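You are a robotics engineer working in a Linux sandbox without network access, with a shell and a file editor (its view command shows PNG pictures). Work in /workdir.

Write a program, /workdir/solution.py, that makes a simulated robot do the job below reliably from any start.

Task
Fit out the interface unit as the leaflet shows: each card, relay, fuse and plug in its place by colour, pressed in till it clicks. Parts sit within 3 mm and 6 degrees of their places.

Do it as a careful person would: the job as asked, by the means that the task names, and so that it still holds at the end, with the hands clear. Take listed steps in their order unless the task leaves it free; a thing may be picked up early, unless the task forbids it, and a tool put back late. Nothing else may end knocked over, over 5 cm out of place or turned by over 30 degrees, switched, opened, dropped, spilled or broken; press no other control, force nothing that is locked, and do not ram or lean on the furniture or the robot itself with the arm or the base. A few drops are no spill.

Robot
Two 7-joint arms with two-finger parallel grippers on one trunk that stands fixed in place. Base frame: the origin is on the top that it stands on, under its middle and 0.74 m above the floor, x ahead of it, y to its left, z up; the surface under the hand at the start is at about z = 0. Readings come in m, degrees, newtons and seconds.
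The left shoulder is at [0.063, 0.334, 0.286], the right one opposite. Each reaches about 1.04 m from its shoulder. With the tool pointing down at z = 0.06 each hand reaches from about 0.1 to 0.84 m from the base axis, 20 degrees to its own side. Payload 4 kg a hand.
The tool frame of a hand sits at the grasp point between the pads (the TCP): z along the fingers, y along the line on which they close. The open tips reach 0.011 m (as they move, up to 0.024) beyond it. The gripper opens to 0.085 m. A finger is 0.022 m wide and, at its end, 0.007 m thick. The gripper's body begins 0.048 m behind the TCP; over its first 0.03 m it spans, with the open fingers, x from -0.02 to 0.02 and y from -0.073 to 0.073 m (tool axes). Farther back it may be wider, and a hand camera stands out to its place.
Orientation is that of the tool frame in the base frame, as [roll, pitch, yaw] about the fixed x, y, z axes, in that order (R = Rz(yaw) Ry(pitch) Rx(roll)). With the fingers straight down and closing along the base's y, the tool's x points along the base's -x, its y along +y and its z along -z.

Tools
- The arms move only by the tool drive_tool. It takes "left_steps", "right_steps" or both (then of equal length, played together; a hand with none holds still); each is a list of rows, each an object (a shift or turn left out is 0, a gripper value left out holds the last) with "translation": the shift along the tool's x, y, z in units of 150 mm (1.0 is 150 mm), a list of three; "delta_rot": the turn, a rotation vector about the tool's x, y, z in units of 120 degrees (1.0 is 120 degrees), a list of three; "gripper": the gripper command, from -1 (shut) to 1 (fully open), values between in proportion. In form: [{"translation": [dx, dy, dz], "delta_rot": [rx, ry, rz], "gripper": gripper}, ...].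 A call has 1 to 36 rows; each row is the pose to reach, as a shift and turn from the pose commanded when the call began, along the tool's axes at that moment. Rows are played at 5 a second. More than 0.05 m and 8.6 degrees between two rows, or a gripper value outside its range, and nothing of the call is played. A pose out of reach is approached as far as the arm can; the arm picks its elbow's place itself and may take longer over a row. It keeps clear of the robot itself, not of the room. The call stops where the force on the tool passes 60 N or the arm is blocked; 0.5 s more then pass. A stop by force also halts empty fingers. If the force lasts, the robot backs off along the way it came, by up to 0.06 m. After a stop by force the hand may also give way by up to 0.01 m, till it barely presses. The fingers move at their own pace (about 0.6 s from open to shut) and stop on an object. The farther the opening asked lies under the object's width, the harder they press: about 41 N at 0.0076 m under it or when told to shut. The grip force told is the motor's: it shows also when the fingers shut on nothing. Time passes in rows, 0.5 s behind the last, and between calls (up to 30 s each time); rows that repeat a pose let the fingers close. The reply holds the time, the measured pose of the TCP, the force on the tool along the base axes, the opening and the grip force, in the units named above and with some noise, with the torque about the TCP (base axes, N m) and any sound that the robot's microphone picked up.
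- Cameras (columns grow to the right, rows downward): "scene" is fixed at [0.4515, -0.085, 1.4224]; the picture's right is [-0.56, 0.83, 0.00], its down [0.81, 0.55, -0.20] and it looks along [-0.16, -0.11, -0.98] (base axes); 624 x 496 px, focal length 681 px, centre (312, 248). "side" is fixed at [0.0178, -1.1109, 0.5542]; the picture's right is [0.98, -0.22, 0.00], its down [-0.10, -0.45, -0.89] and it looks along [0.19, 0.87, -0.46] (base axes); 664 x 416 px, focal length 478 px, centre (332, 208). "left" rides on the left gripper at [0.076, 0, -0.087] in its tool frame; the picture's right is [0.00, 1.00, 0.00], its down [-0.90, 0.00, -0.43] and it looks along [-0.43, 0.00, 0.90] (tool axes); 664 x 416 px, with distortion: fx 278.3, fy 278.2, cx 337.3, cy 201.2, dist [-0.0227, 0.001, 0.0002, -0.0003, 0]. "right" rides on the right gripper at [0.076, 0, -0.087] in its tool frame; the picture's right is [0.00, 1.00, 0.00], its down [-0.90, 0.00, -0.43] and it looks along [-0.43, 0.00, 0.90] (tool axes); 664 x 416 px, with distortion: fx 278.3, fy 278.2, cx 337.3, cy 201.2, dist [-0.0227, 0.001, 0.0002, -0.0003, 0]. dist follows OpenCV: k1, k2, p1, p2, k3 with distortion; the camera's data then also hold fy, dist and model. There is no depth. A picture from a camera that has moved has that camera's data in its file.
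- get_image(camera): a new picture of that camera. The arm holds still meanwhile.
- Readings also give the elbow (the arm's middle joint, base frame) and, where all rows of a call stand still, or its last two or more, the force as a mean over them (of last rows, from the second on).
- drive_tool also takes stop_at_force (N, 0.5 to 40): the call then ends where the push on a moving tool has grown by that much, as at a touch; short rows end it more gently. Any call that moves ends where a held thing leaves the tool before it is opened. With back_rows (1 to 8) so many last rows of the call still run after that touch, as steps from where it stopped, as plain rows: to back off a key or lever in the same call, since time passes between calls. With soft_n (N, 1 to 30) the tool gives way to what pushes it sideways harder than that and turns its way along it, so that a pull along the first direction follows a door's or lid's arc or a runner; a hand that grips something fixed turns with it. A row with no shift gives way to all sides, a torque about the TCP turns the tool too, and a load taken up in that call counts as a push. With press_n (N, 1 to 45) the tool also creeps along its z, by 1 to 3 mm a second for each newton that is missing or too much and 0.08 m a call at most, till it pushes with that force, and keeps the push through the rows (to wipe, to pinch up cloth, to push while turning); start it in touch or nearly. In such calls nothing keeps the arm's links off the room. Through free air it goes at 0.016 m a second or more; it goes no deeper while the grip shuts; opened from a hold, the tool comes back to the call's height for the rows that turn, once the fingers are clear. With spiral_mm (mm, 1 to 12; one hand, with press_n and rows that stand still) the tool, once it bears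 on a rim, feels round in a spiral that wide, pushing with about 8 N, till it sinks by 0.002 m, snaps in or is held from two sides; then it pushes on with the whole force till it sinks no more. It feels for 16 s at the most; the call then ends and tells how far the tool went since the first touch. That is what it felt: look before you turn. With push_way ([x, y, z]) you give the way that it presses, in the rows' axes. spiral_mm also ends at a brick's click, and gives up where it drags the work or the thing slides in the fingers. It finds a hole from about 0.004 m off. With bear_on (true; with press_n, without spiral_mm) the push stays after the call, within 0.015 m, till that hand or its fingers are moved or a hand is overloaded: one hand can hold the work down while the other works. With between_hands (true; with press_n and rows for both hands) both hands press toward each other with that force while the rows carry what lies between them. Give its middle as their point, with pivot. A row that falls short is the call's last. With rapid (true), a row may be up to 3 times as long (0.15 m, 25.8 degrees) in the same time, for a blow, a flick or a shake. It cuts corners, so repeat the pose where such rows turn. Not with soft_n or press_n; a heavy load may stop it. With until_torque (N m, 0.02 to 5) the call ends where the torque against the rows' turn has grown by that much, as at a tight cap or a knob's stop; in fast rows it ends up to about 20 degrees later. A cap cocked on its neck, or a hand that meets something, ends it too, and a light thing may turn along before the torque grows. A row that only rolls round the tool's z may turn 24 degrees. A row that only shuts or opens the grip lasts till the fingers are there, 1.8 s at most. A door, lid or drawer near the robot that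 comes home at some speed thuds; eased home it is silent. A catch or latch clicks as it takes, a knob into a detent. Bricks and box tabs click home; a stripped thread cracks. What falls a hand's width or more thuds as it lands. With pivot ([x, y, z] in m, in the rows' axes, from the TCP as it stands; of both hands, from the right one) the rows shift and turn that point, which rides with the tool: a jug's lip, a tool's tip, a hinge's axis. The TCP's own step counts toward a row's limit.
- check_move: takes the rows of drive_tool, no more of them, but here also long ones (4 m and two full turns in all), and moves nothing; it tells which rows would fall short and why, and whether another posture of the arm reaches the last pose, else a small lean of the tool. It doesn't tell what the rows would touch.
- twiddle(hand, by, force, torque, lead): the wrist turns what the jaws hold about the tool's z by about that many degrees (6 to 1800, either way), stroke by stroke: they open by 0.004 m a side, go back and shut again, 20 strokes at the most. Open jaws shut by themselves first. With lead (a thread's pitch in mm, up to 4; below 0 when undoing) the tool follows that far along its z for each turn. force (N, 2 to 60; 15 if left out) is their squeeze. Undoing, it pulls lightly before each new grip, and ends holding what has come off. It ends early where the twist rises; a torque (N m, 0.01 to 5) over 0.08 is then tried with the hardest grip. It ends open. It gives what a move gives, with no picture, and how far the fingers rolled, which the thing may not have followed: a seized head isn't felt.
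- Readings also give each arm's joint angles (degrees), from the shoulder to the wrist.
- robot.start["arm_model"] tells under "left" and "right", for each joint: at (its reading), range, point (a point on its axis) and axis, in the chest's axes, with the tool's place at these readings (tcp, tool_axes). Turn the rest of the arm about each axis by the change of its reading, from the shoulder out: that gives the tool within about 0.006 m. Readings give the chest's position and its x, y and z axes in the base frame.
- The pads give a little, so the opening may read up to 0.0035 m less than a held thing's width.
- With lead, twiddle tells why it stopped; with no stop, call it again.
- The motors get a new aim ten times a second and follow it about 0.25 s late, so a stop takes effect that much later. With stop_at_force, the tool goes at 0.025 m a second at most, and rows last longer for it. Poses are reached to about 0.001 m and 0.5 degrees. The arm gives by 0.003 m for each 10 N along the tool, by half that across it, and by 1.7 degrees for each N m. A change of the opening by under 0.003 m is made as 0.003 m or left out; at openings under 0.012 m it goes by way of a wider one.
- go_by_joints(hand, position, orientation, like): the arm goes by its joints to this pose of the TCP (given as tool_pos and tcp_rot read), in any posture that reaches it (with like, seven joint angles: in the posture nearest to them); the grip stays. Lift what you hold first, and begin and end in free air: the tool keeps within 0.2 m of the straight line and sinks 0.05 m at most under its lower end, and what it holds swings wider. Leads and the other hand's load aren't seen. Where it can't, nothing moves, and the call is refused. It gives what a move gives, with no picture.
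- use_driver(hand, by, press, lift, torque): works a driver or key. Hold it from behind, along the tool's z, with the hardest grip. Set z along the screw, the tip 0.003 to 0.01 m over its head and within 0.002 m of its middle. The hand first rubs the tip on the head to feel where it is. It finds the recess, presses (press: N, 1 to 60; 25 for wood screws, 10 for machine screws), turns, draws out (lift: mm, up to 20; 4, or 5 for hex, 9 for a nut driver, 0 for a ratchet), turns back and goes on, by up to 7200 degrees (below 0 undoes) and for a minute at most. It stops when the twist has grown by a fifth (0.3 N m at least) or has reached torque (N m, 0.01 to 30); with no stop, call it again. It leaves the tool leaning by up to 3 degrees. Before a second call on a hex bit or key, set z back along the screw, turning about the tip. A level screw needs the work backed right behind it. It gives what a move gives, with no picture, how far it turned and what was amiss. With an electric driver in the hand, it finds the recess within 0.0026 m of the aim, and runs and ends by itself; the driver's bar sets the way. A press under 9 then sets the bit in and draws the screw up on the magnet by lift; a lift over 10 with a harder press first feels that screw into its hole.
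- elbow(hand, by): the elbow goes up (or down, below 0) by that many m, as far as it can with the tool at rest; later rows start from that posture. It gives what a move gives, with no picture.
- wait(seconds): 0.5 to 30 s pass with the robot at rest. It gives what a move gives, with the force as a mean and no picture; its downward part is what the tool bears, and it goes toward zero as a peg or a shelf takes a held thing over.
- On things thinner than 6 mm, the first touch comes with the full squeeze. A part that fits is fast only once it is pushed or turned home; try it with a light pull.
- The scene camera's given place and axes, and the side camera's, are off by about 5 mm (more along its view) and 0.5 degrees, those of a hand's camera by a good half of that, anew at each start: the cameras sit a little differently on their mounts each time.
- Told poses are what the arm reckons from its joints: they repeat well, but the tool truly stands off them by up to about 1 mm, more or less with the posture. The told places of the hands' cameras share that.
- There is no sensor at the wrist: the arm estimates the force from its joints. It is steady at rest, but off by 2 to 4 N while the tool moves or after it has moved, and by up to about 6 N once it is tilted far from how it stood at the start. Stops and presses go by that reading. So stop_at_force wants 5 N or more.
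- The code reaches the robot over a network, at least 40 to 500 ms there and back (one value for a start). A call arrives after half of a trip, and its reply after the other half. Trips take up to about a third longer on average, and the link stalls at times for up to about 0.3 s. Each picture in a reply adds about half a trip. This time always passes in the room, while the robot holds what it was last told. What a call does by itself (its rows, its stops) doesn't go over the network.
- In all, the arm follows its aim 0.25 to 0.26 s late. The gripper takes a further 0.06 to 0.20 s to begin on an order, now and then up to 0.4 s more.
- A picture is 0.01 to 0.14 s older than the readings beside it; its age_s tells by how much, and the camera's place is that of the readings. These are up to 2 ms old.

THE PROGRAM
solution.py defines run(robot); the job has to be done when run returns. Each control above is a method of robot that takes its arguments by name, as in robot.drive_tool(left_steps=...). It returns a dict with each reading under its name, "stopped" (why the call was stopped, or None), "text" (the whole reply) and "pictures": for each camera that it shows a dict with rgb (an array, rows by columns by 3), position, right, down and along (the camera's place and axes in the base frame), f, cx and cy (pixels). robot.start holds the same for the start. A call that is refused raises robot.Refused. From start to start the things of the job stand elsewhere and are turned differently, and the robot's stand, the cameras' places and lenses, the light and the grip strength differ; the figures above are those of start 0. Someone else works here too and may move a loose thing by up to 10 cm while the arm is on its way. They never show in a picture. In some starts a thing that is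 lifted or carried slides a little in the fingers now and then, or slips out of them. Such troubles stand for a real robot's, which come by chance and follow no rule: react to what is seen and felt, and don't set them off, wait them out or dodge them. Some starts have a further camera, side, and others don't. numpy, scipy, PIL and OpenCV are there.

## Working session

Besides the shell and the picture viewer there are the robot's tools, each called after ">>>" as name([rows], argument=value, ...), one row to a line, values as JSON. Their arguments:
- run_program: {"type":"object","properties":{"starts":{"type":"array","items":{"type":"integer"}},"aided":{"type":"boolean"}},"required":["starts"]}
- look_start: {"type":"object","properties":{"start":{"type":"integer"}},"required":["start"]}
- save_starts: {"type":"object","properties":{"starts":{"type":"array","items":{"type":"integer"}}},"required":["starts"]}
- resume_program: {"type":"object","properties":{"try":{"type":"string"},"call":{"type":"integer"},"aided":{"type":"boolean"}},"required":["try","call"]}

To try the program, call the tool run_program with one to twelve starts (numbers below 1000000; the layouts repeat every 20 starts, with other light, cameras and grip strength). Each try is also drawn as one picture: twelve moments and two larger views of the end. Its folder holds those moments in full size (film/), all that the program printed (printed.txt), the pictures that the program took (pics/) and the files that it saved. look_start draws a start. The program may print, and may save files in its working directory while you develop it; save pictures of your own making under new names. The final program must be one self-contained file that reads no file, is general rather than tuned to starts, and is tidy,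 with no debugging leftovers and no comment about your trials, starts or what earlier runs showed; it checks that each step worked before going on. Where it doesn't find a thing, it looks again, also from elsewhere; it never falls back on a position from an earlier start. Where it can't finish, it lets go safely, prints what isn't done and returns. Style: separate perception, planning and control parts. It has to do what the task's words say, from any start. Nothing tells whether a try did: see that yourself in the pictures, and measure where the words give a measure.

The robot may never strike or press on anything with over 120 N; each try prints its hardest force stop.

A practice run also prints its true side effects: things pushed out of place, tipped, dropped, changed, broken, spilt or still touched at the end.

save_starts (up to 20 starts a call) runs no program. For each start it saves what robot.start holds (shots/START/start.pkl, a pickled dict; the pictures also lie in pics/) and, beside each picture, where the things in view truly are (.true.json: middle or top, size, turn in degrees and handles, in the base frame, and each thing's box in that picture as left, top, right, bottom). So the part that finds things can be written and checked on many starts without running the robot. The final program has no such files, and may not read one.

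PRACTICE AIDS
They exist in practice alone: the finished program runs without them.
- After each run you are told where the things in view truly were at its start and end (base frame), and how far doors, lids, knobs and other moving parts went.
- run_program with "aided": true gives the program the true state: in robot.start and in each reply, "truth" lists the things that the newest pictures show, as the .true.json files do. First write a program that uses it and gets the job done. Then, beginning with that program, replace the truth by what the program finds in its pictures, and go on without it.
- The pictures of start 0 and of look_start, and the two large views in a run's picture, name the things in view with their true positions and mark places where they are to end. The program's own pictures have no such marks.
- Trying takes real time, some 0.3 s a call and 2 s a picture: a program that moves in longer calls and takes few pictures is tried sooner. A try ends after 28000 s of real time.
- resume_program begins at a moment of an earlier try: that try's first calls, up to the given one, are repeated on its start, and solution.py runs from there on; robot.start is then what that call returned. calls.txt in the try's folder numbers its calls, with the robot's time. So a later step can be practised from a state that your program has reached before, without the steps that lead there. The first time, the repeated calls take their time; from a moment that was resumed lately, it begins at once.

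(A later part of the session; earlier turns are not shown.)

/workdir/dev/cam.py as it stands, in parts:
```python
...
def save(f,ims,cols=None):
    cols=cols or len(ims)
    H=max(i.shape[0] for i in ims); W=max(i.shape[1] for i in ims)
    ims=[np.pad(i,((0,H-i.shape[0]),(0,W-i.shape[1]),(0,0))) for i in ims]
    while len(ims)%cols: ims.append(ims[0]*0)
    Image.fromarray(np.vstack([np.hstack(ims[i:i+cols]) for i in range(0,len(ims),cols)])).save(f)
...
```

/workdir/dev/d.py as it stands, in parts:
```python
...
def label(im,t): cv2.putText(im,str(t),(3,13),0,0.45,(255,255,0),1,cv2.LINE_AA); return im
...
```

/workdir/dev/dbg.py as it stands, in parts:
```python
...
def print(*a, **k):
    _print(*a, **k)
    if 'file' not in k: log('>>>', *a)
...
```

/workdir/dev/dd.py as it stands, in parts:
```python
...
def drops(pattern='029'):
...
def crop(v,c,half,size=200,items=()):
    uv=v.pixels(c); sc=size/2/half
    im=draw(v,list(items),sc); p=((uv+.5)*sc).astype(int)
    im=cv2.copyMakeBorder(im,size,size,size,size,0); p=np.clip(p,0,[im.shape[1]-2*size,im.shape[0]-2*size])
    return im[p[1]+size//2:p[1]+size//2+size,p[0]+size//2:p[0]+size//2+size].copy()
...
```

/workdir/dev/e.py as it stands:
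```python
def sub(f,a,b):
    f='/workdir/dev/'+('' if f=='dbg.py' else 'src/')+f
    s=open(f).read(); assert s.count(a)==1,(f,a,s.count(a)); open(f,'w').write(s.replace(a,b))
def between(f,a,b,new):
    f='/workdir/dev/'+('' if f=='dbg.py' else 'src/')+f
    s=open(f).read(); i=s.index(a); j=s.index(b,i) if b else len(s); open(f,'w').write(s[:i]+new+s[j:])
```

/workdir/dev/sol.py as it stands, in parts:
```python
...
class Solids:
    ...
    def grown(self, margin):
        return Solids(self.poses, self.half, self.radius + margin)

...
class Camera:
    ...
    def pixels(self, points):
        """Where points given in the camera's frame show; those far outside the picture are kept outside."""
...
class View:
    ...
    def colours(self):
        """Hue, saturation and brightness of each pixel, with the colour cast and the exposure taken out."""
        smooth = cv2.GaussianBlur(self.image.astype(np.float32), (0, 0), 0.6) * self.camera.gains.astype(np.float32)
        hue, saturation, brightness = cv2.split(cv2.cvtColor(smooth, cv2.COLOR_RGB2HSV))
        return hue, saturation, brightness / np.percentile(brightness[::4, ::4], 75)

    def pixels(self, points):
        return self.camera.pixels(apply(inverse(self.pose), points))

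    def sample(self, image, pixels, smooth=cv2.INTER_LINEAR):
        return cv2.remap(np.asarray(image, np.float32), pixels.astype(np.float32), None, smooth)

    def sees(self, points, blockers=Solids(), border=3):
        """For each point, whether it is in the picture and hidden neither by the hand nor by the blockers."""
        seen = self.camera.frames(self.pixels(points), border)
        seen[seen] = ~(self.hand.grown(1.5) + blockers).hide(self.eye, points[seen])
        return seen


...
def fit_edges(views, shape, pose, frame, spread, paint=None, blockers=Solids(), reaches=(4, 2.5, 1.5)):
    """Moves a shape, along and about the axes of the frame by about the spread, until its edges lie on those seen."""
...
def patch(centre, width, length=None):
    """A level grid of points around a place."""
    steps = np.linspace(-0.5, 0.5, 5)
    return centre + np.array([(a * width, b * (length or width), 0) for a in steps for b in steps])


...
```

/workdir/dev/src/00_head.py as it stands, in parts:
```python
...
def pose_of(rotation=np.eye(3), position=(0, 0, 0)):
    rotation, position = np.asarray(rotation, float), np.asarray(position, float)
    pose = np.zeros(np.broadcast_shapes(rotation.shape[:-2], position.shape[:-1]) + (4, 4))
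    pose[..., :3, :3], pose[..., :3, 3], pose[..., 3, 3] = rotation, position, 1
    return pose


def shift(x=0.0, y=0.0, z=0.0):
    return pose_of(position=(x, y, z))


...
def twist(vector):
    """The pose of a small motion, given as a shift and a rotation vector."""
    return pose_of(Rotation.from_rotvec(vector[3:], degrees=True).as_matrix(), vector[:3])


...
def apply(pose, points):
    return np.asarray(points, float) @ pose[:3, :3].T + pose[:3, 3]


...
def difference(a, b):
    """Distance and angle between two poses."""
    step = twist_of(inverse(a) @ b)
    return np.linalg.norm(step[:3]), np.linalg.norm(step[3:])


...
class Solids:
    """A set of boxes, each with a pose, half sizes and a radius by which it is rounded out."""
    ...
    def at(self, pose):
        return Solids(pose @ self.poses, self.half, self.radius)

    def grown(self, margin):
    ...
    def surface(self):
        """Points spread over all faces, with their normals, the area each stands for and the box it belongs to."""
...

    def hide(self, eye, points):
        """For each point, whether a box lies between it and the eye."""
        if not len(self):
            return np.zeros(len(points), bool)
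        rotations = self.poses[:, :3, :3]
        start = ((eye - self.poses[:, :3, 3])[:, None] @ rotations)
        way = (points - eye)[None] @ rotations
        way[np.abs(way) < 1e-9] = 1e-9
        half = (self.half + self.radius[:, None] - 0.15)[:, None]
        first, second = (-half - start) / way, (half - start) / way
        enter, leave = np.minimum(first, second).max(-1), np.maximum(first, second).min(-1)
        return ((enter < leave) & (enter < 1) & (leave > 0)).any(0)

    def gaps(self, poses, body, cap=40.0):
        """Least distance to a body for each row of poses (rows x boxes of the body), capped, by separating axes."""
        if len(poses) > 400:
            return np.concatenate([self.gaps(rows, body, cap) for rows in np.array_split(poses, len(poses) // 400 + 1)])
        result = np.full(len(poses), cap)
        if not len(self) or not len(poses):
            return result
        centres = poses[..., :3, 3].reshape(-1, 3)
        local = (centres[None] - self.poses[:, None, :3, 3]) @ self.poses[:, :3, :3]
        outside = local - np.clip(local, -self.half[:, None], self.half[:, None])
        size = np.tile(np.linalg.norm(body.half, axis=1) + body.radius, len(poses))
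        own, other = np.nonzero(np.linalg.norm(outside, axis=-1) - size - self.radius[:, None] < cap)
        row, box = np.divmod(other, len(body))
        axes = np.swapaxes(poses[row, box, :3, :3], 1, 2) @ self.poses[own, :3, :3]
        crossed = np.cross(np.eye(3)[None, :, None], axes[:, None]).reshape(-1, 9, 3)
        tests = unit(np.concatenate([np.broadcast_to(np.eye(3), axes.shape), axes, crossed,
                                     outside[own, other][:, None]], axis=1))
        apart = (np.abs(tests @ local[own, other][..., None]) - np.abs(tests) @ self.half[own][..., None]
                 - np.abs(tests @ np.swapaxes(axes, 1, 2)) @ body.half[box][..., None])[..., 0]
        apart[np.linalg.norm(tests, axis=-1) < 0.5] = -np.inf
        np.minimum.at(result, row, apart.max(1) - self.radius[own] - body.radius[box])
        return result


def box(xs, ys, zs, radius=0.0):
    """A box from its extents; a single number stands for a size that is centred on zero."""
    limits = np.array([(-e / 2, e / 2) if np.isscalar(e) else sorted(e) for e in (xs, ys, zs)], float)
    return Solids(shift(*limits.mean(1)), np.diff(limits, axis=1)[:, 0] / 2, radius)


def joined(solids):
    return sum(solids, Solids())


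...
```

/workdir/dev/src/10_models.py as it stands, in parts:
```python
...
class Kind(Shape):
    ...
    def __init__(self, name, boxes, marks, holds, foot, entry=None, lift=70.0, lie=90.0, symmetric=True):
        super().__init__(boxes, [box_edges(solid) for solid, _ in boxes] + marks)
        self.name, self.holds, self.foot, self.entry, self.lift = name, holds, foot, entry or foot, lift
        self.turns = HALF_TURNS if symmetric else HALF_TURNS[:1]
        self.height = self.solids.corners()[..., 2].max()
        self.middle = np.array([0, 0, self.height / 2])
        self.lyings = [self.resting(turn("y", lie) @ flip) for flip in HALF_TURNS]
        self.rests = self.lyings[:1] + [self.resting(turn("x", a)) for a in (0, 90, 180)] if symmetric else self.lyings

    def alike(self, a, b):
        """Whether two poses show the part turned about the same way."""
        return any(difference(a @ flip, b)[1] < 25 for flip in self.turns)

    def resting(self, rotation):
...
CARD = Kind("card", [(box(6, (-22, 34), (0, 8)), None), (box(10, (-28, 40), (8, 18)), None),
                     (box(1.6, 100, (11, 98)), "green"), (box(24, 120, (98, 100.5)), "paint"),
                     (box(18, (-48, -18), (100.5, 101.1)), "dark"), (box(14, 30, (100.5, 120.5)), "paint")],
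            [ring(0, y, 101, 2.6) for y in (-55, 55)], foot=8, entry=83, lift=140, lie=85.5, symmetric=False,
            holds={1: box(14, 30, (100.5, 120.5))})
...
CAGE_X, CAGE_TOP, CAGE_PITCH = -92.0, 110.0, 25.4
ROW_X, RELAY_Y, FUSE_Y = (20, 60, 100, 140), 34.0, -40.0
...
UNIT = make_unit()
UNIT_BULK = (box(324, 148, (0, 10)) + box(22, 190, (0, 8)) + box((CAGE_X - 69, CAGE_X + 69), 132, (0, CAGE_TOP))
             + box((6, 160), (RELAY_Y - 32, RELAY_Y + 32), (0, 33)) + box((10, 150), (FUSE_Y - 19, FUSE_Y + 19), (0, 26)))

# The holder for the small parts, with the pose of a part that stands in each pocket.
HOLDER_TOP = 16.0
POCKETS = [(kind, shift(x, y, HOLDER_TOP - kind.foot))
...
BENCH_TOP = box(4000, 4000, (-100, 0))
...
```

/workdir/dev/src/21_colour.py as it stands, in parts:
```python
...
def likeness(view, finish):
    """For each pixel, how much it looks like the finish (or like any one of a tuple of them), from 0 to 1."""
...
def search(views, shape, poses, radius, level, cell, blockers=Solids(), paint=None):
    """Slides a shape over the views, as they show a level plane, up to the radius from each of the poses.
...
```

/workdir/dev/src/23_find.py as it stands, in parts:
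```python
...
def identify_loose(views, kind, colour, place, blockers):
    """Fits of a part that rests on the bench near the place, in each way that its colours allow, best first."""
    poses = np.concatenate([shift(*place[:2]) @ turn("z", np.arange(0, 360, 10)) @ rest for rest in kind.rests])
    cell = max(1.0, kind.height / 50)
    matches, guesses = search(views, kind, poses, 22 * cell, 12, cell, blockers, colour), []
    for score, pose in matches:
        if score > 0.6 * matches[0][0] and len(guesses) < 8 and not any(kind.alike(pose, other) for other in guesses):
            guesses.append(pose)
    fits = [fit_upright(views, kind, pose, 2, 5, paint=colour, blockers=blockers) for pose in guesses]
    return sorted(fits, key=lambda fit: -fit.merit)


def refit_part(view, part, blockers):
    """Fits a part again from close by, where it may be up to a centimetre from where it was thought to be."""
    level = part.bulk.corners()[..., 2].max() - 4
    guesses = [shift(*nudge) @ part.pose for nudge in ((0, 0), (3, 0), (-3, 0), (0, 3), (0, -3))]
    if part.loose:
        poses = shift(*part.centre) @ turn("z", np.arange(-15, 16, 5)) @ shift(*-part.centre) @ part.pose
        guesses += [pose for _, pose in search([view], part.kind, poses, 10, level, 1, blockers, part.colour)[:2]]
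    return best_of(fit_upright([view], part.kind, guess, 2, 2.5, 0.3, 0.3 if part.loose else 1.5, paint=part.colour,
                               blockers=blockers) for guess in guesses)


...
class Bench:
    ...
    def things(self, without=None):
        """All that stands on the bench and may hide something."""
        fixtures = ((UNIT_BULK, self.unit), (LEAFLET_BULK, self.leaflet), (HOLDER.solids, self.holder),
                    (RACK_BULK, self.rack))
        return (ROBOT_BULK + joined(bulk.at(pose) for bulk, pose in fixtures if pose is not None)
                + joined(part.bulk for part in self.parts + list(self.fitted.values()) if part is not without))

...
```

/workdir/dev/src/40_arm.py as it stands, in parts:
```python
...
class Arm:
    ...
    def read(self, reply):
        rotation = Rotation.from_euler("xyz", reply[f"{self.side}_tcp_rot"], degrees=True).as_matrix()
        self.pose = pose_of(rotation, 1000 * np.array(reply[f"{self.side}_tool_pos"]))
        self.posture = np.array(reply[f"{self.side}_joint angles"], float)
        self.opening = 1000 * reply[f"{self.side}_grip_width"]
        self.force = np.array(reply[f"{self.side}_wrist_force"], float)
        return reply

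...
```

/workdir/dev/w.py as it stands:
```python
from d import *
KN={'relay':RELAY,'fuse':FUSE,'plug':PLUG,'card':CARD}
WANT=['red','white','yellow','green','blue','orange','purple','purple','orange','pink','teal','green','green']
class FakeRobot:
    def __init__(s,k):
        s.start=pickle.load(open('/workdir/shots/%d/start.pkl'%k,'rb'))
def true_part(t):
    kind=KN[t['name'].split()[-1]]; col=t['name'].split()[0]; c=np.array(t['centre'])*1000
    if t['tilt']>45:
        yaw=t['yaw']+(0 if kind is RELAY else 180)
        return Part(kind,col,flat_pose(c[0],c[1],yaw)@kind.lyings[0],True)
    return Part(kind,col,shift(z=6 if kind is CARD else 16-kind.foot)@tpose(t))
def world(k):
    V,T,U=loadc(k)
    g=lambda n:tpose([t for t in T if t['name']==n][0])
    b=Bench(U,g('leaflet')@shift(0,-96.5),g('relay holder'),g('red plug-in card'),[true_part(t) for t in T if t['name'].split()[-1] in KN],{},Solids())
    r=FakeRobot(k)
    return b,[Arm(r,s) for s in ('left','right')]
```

View /workdir/view/a.png

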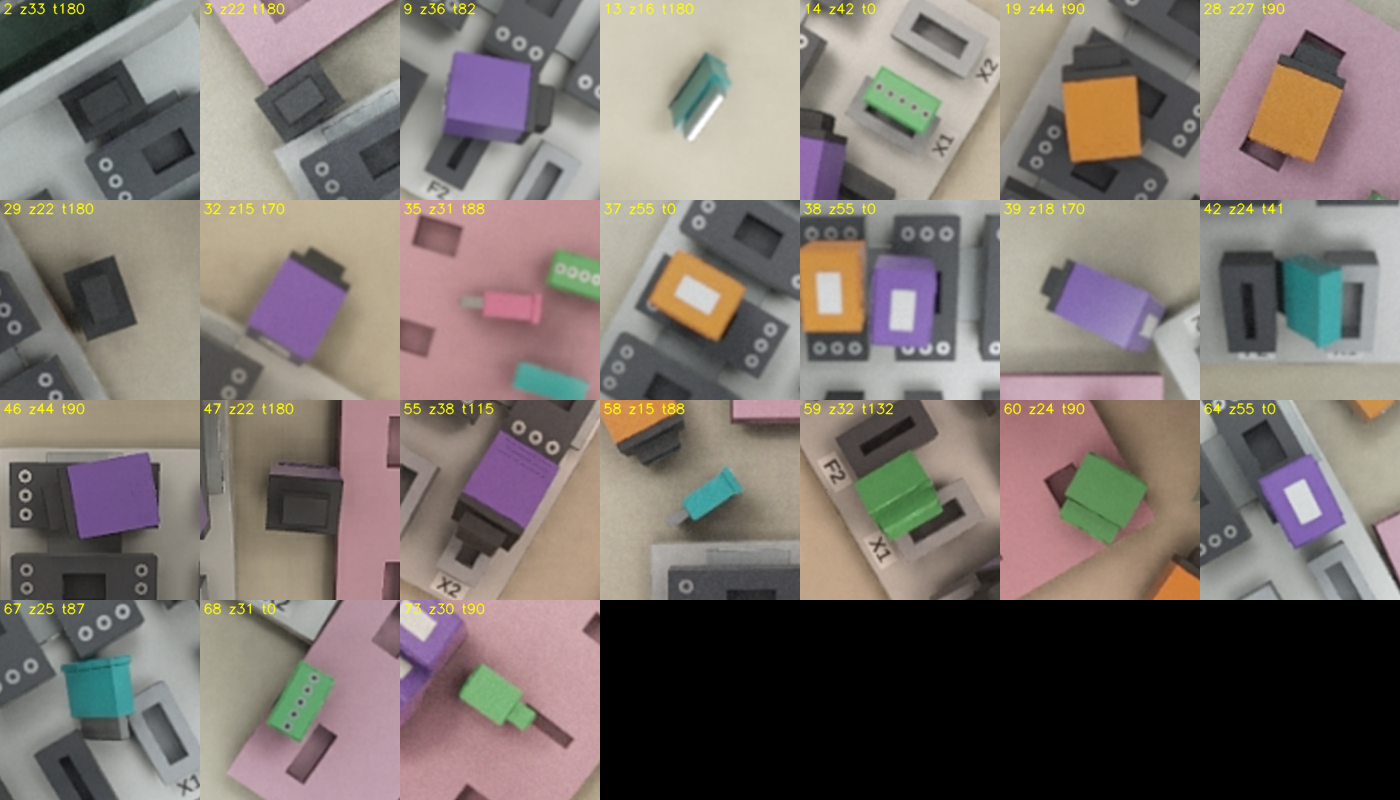

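View /workdir/view/b.png

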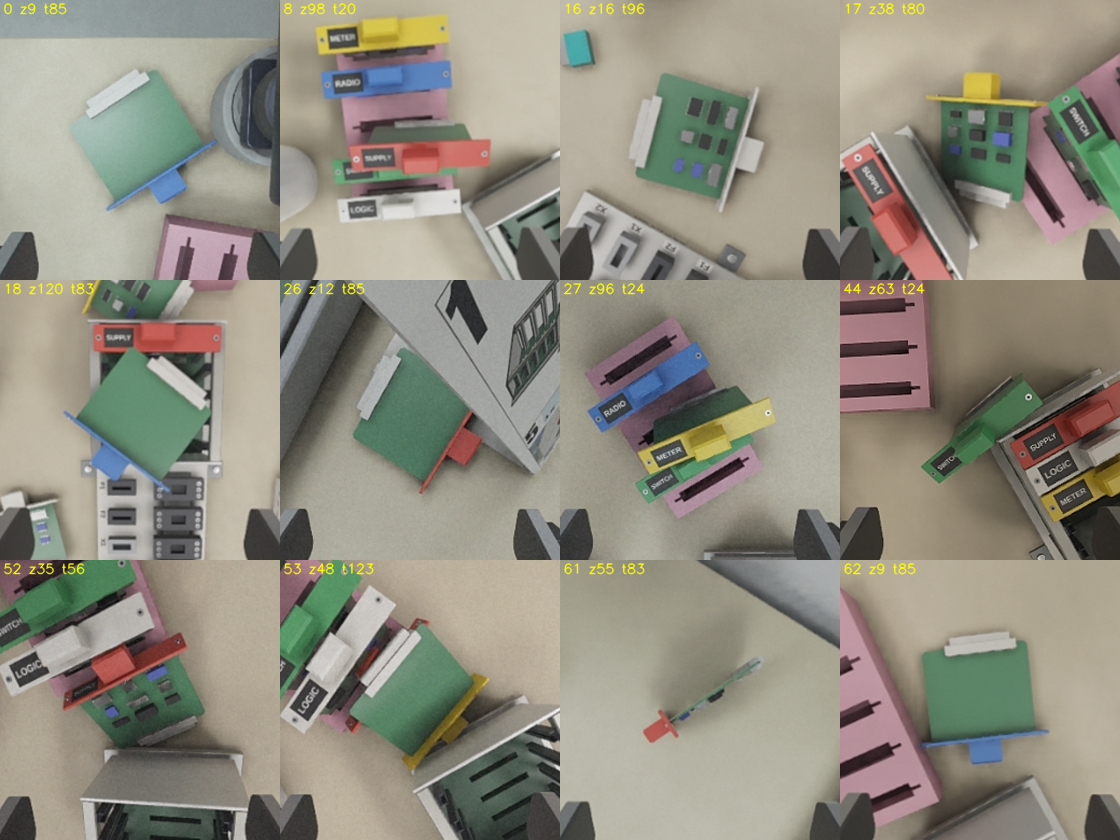

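```bash
cd /workdir/dev && python3 - <<'E'
from e import *
sub('00_head.py','''    return pose_of(Rotation.from_rotvec(vector[3:], degrees=True).as_matrix(), vector[:3])''','''    return pose_of(Rotation.from_rotvec(vector[..., 3:], degrees=True).as_matrix(), vector[..., :3])''')
between('00_head.py','    def hide(self','    def gaps(self','''    def entries(self, eyes, ways):
        """For each box and each ray, how many of its ways the ray goes from its eye till it enters the box, or inf."""
        rotations, half = self.poses[:, :3, :3], (self.half + self.radius[:, None] - 0.15)[:, None]
        starts = ((eyes - self.poses[:, None, :3, 3]) @ rotations).astype(np.float32)
        rates = 1 / ((ways @ rotations).astype(np.float32) + np.float32(1e-12))
        spans, middles = half.astype(np.float32) * np.abs(rates), -starts * rates
        enter, leave = np.maximum.reduce((middles - spans).T), np.minimum.reduce((middles + spans).T)
        return np.where((enter < leave) & (leave > 0), enter, np.inf).T

    def depths(self, eye, points):
        """For each point, how far the first box is that the eye sees in its direction; 1 is as far as the point."""
        parts = np.array_split(points - eye, len(points) // 4000 + 1)
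        return np.concatenate([self.entries(eye, ways).min(0, initial=np.inf) for ways in parts])

    def hide(self, eye, points):
        return self.depths(eye, points) < 1

''')
between('10_models.py','UNIT_BULK = ','# The holder for','''UNIT_BULK = (box(324, 148, (0, 10)) + box(22, 190, (0, 8)) + box((CAGE_X - 69, CAGE_X + 69), 132, (0, CAGE_TOP))
             + box((0, 160), 36, (0, 18)).at(shift(0, RELAY_Y))
             + joined(box(28, 64, (0, 33)).at(shift(x, RELAY_Y)) + box(20, 38, (0, 26)).at(shift(x, FUSE_Y)) for x in ROW_X))

''')
s=open('src/21_colour.py').read().rstrip('\n')
s+='''


def paint_centre(views, finish, place, size, blockers):
    """The middle of the space near a place that has the finish in all views; None if there is no such space."""
    cells = place + size * np.array(list(itertools.product(np.linspace(-1, 1, 31), repeat=3)))
    cells = cells[cells[:, 2] > 0]
    seen = np.array([view.sees(cells, blockers) for view in views])
    values = np.array([view.sample(cv2.blur(likeness(view, finish), (3, 3)), view.pixels(cells)[None])[0] for view in views])
    weights = np.where(seen, values, 0.5).prod(0) * (seen.sum(0) > 1)
    if weights.max() < 0.1:
        return None
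    centre = place
    for reach in size * np.array([1.5, 0.9, 0.7, 0.7]):
        centre = np.average(cells, 0, weights * np.exp(-(np.linalg.norm(cells - centre, axis=1) / reach) ** 4) + 1e-9)
    return centre


def search_freely(views, kind, colour, centre, blockers):
    """Poses, best first, in which a part that is turned any way about the centre explains the colours in the views."""
    finishes = [colour if finish == "paint" else finish for finish in kind.finishes]
    disc = np.array([(x, y, 0) for x in range(-11, 12) for y in range(-11, 12) if np.hypot(x, y) < 11.5])
    rays = []
    for view in views:
        points = centre + disc @ view.pose[:3, :3].T * kind.height / 13
        points = points[view.sees(points)]
        values = [2 * view.sample(cv2.blur(likeness(view, finish), (3, 3)), view.pixels(points)[None])[0] - 1
                  if finish else np.zeros(len(points)) for finish in finishes]
        worth = np.array([0.4 if finish in ("dark", "grey") else 1.0 for finish in finishes])[:, None]
        rays.append((view.eye, points - view.eye, blockers.depths(view.eye, points), np.array(values) * worth))

    def score(poses):
        total = 0
        for eye, ways, limits, values in rays:
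            entries = kind.solids.at(poses[:, None]).entries(eye, ways).reshape(len(poses), len(values), -1)
            total += (values[entries.argmin(1), np.arange(len(ways))] * (entries.min(1) < limits)).sum(1)
        return total

    dice = np.random.default_rng(0)
    turns = Rotation.from_quat(dice.normal(size=(1200, 4))).as_matrix()
    poses = pose_of(turns, centre) @ shift(*-kind.heart)
    scores = np.concatenate([score(some) for some in np.array_split(poses, 40)])
    for count, spread in ((50, 1.0), (40, 0.8), (30, 0.6), (20, 0.5), (14, 0.4), (10, 0.3), (8, 0.2), (8, 0.15)):
        best, poses, scores = kind.distinct(poses[np.argsort(-scores)], count), [], []
        for pose in best:
            steps = dice.normal(size=(30, 6)) * spread * np.repeat([kind.height / 11, 12], 3)
            tried = np.r_[pose[None], pose @ shift(*kind.heart) @ twist(steps) @ shift(*-kind.heart)]
            values = score(tried)
            poses.append(tried[values.argmax()])
            scores.append(values.max())
        poses, scores = np.array(poses), np.array(scores)
    return poses[np.argsort(-scores)]


'''
open('src/21_colour.py','w').write(s)
sub('00_head.py','''        return Solids(pose @ self.poses, self.half, self.radius)
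''','''        """The boxes moved by a pose, or a copy of them for each of a column of poses."""
        copies = pose.size // 16
        return Solids(pose @ self.poses, np.tile(self.half, (copies, 1)), np.tile(self.radius, copies))
''')
sub('10_models.py','''        self.lyings = ''','''        bright = self.solids[[finish in ("paint", "green") for finish in self.finishes]].surface()
        self.heart = np.average(bright[0], 0, bright[2])   # the middle of its coloured surface
        self.lyings = ''')
sub('10_models.py','''        return any(difference(a @ flip, b)[1] < 25 for flip in self.turns)
''','''        return any(np.sum((a @ flip)[:3, :3] * b[:3, :3]) > 1 + 2 * np.cos(np.radians(25)) for flip in self.turns)

    def distinct(self, poses, count):
        """The first of the poses that are all turned differently."""
        chosen = []
        for pose in poses:
            if len(chosen) < count and not any(self.alike(pose, other) for other in chosen):
                chosen.append(pose)
        return chosen
''')
sub('23_find.py','''    matches, guesses = search(views, kind, poses, 22 * cell, 12, cell, blockers, colour), []
    for score, pose in matches:
        if score > 0.6 * matches[0][0] and len(guesses) < 8 and not any(kind.alike(pose, other) for other in guesses):
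            guesses.append(pose)
''','''    matches = search(views, kind, poses, 22 * cell, 12, cell, blockers, colour)
    guesses = kind.distinct([pose for score, pose in matches if score > 0.6 * matches[0][0]], 8)
''')
sub('23_find.py','''def refit_part(''','''def identify_stray(views, kind, colour, place, blockers):
    """Fits of a part that has come to rest near the place, on or against anything, best first."""
    centre = paint_centre(views, (colour, "green") if kind is CARD else colour, place, 1.3 * kind.height, blockers)
    if centre is None:
        return []
    fits = [fit_edges(views, kind, pose, pose @ shift(*kind.heart), (3, 3, 3, 6, 6, 6), paint=colour, blockers=blockers,
                      reaches=(5, 4, 3, 2.5, 2, 1.5)) for pose in search_freely(views, kind, colour, centre, blockers)]
    return sorted(fits, key=lambda fit: -fit.merit)


def refit_part(''')
E
cat > ts.py <<'E'
from dd import *
from multiprocessing import Pool
D=drops()
NV=int(sys.argv[1])
def one(i):
    d=D[i]; K=d['K']; t=time.process_time(); rng=np.random.default_rng(i)
    bl=d['B'].things()+BENCH_TOP
    F=identify_stray(d['V'][:NV],K,d['colour'],d['c']+rng.normal(size=3)*K.height/6,bl)
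    for v in d['V']: v.likenesses.clear()
    return F,time.process_time()-t
if __name__=='__main__':
    idx=list(map(int,sys.argv[2:])) or range(len(D))
    with Pool(2) as p: R=p.map(one,idx)
    pickle.dump(dict(zip(idx,[[f.__dict__ for f in r[0]] for r in R])),open('/tmp/stray.pkl','wb'))
    ims=[]; good=0; ms=[]
    for i,(F,t) in zip(idx,R):
        d=D[i]; K=d['K']
        def err(f): return np.linalg.norm(apply(f.pose,K.middle)-d['c']), np.degrees(np.arccos(f.pose[2,2]))-d['truth']['tilt']
        ok=F and err(F[0])[0]<3.5 and abs(err(F[0])[1])<6; good+=bool(ok)
        if ok: ms.append((F[0].support,F[0].agreement,max([f.merit for f in F if not K.alike(f.pose,F[0].pose)]+[0])/F[0].merit,*np.abs(err(F[0]))))
        else:
            print(i,d['colour'],K.name,'%.0fs'%t,['%.2f/%.2f e%.0f t%.0f'%(f.support,f.agreement,*err(f)) for f in F[:4]])
            for v in d['V'][:2]: ims.append(label(crop(v,d['c'],50 if K is not CARD else 120,220,[(K,F[0].pose)] if F else []),i))
    print('good',good,'of',len(idx),'time',np.mean([r[1] for r in R])); print(np.percentile(ms,[0,10,50,90,100],axis=0).T)
    if ims: save('/workdir/view/a.png',ims[:36],6)
E
time python3 ts.py 3
```

```text
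3 purple relay 1s []
7 green plug 4s ['0.62/1.00 e4 t-8', '0.58/0.99 e1 t-13', '0.44/0.96 e2 t-7', '0.42/0.98 e2 t32']
8 red card 8s ['0.22/0.90 e67 t105', '0.30/0.66 e42 t18', '0.24/0.78 e37 t9', '0.23/0.80 e26 t23']
12 pink fuse 5s ['0.54/0.87 e7 t-1', '0.49/0.90 e4 t3', '0.47/0.89 e8 t31', '0.43/0.85 e10 t-59']
16 white card 9s ['0.36/0.88 e6 t-13', '0.31/0.87 e6 t-18', '0.28/0.69 e8 t-17', '0.25/0.68 e18 t-25']
17 yellow card 7s ['0.56/0.90 e4 t-2', '0.49/0.71 e13 t-1', '0.27/0.80 e11 t24', '0.46/0.47 e16 t3']
18 blue card 8s ['0.60/0.84 e25 t0', '0.31/0.92 e11 t31', '0.33/0.82 e56 t-3', '0.25/0.87 e8 t-9']
19 orange relay 5s ['0.56/0.98 e2 t-8', '0.41/0.98 e2 t-7', '0.40/0.98 e14 t10', '0.37/0.97 e1 t-0']
23 pink fuse 4s ['0.56/0.89 e4 t16', '0.53/0.90 e8 t0', '0.42/0.92 e3 t-24', '0.40/0.81 e13 t-51']
25 green plug 4s ['0.77/0.99 e5 t2', '0.55/0.99 e5 t-1', '0.38/1.00 e5 t45', '0.33/0.98 e6 t46']
27 yellow card 10s ['0.35/0.91 e20 t-12', '0.41/0.74 e9 t3', '0.32/0.80 e35 t17', '0.28/0.90 e35 t28']
28 orange relay 5s ['0.54/0.97 e4 t11', '0.49/1.00 e16 t-78', '0.50/0.97 e14 t2', '0.49/0.98 e13 t2']
29 orange relay 1s []
35 pink fuse 5s ['0.33/0.75 e20 t-49', '0.19/0.81 e18 t-18', '0.20/0.76 e13 t-50', '0.16/0.71 e6 t-19']
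41 pink fuse 5s ['0.57/0.90 e4 t3', '0.49/0.89 e6 t-2', '0.47/0.91 e6 t24', '0.47/0.87 e9 t-1']
44 green card 10s ['0.58/0.96 e6 t-1', '0.29/0.78 e16 t76', '0.25/0.85 e19 t64', '0.22/0.93 e17 t134']
47 purple relay 5s ['0.64/0.98 e59 t-91', '0.44/0.88 e55 t-102', '0.39/0.93 e59 t-90', '0.38/0.92 e59 t-91']
48 orange relay 5s ['0.70/0.97 e53 t-1', '0.57/0.91 e62 t-2', '0.43/0.97 e54 t-19', '0.40/0.97 e53 t-3']
53 yellow card 9s ['0.42/0.84 e22 t-38', '0.48/0.70 e15 t-4', '0.39/0.83 e25 t-39', '0.42/0.72 e16 t-3']
58 teal fuse 4s ['0.61/0.93 e5 t-1', '0.48/0.90 e9 t19', '0.46/0.75 e8 t-82', '0.38/0.83 e10 t3']
60 green plug 4s ['0.78/0.99 e4 t4', '0.59/0.98 e5 t1', '0.40/0.95 e5 t-38', '0.36/0.98 e12 t54']
61 red card 10s ['0.34/0.43 e4 t20', '0.13/0.57 e27 t-4', '0.09/0.56 e29 t-1', '0.10/0.48 e37 t-1']
64 purple relay 6s ['0.54/0.82 e3 t9', '0.50/0.81 e4 t10', '0.33/0.84 e12 t111', '0.33/0.83 e6 t86']
good 52 of 75 time 5.214598537866666
[[0.51 0.54 0.69 0.78 0.84]
 [0.58 0.79 0.96 0.98 1.  ]
 [0.42 0.51 0.66 0.89 0.97]
 [0.23 0.5  1.4  2.71 3.04]
 [0.09 0.37 1.99 4.65 5.92]]
real	3m36.409s
user	6m32.385s
sys	0m3.154s
```

View /workdir/view/a.png

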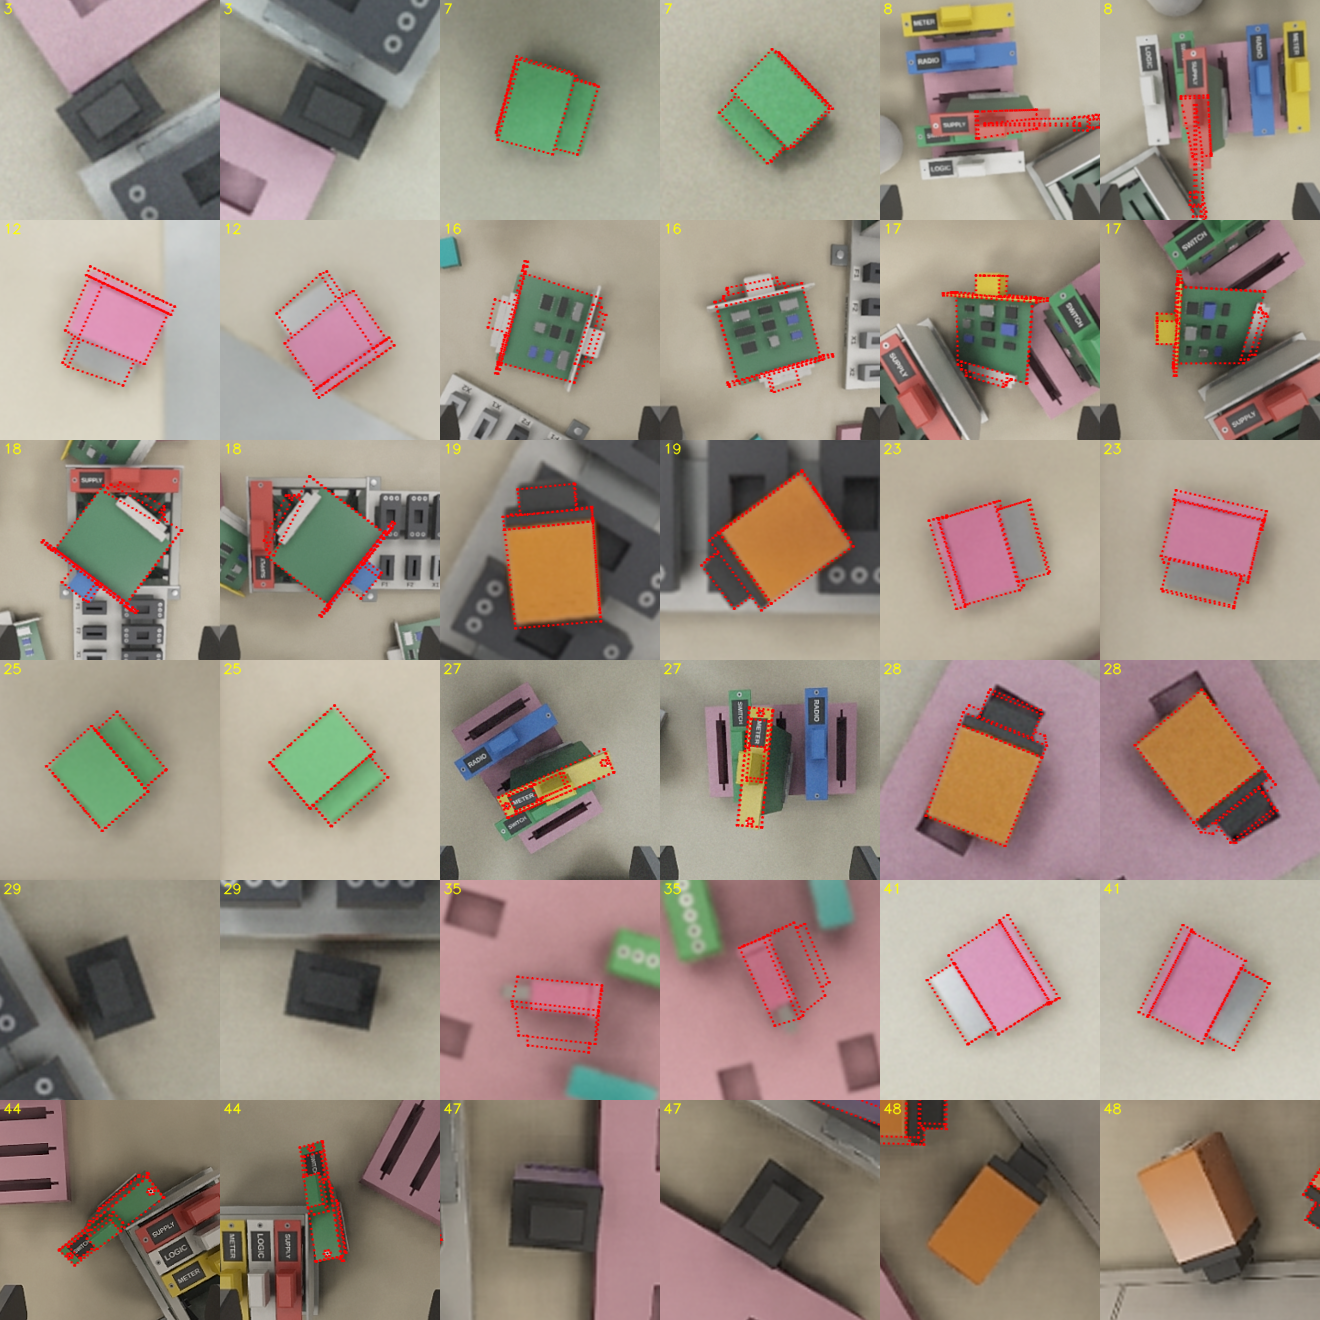

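```bash
cd /workdir/dev && cat > sat.py <<'E'
from dd import *
D=drops(); H=[];F=[]
for i,d in enumerate(D):
    v=d['V'][0]; h,s,b=v.colours()
    P=apply(d['holder'],patch((0,0,16),170,16)); P=P[v.sees(P,d['B'].things().grown(-1))]
    hs=np.median(v.sample(s,v.pixels(P)[None])) if len(P)>5 else np.nan
    hh=np.median(v.sample(h,v.pixels(P)[None])) if len(P)>5 else np.nan
    H.append(hs)
    if d['colour']=='pink':
        u=v.pixels(d['c']).astype(int); w=(slice(u[1]-14,u[1]+14),slice(u[0]-14,u[0]+14)); m=(np.abs(h[w]-333)<20)&(s[w]>0.3)
        print(i,'holder %.2f h%.0f'%(hs,hh),'fuse',np.percentile(s[w][m],[20,50,90]),'h%.0f'%np.median(h[w][m]))
print(np.nanpercentile(H,[0,10,50,90,100]))
E
python3 sat.py
```

```text
5 holder nan hnan fuse [0.4  0.41 0.42] h332
12 holder nan hnan fuse [0.4  0.4  0.41] h332
23 holder 0.23 h334 fuse [0.45 0.46 0.46] h334
30 holder nan hnan fuse [0.39 0.4  0.41] h329
35 holder 0.26 h336 fuse [0.35 0.42 0.45] h334
41 holder nan hnan fuse [0.35 0.36 0.37] h329
49 holder 0.26 h331 fuse [0.43 0.43 0.44] h329
57 holder 0.23 h332 fuse [0.45 0.45 0.46] h332
66 holder nan hnan fuse [0.42 0.43 0.43] h334
72 holder 0.20 h335 fuse [0.42 0.43 0.44] h333
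[0.18 0.19 0.23 0.26 0.27]
```

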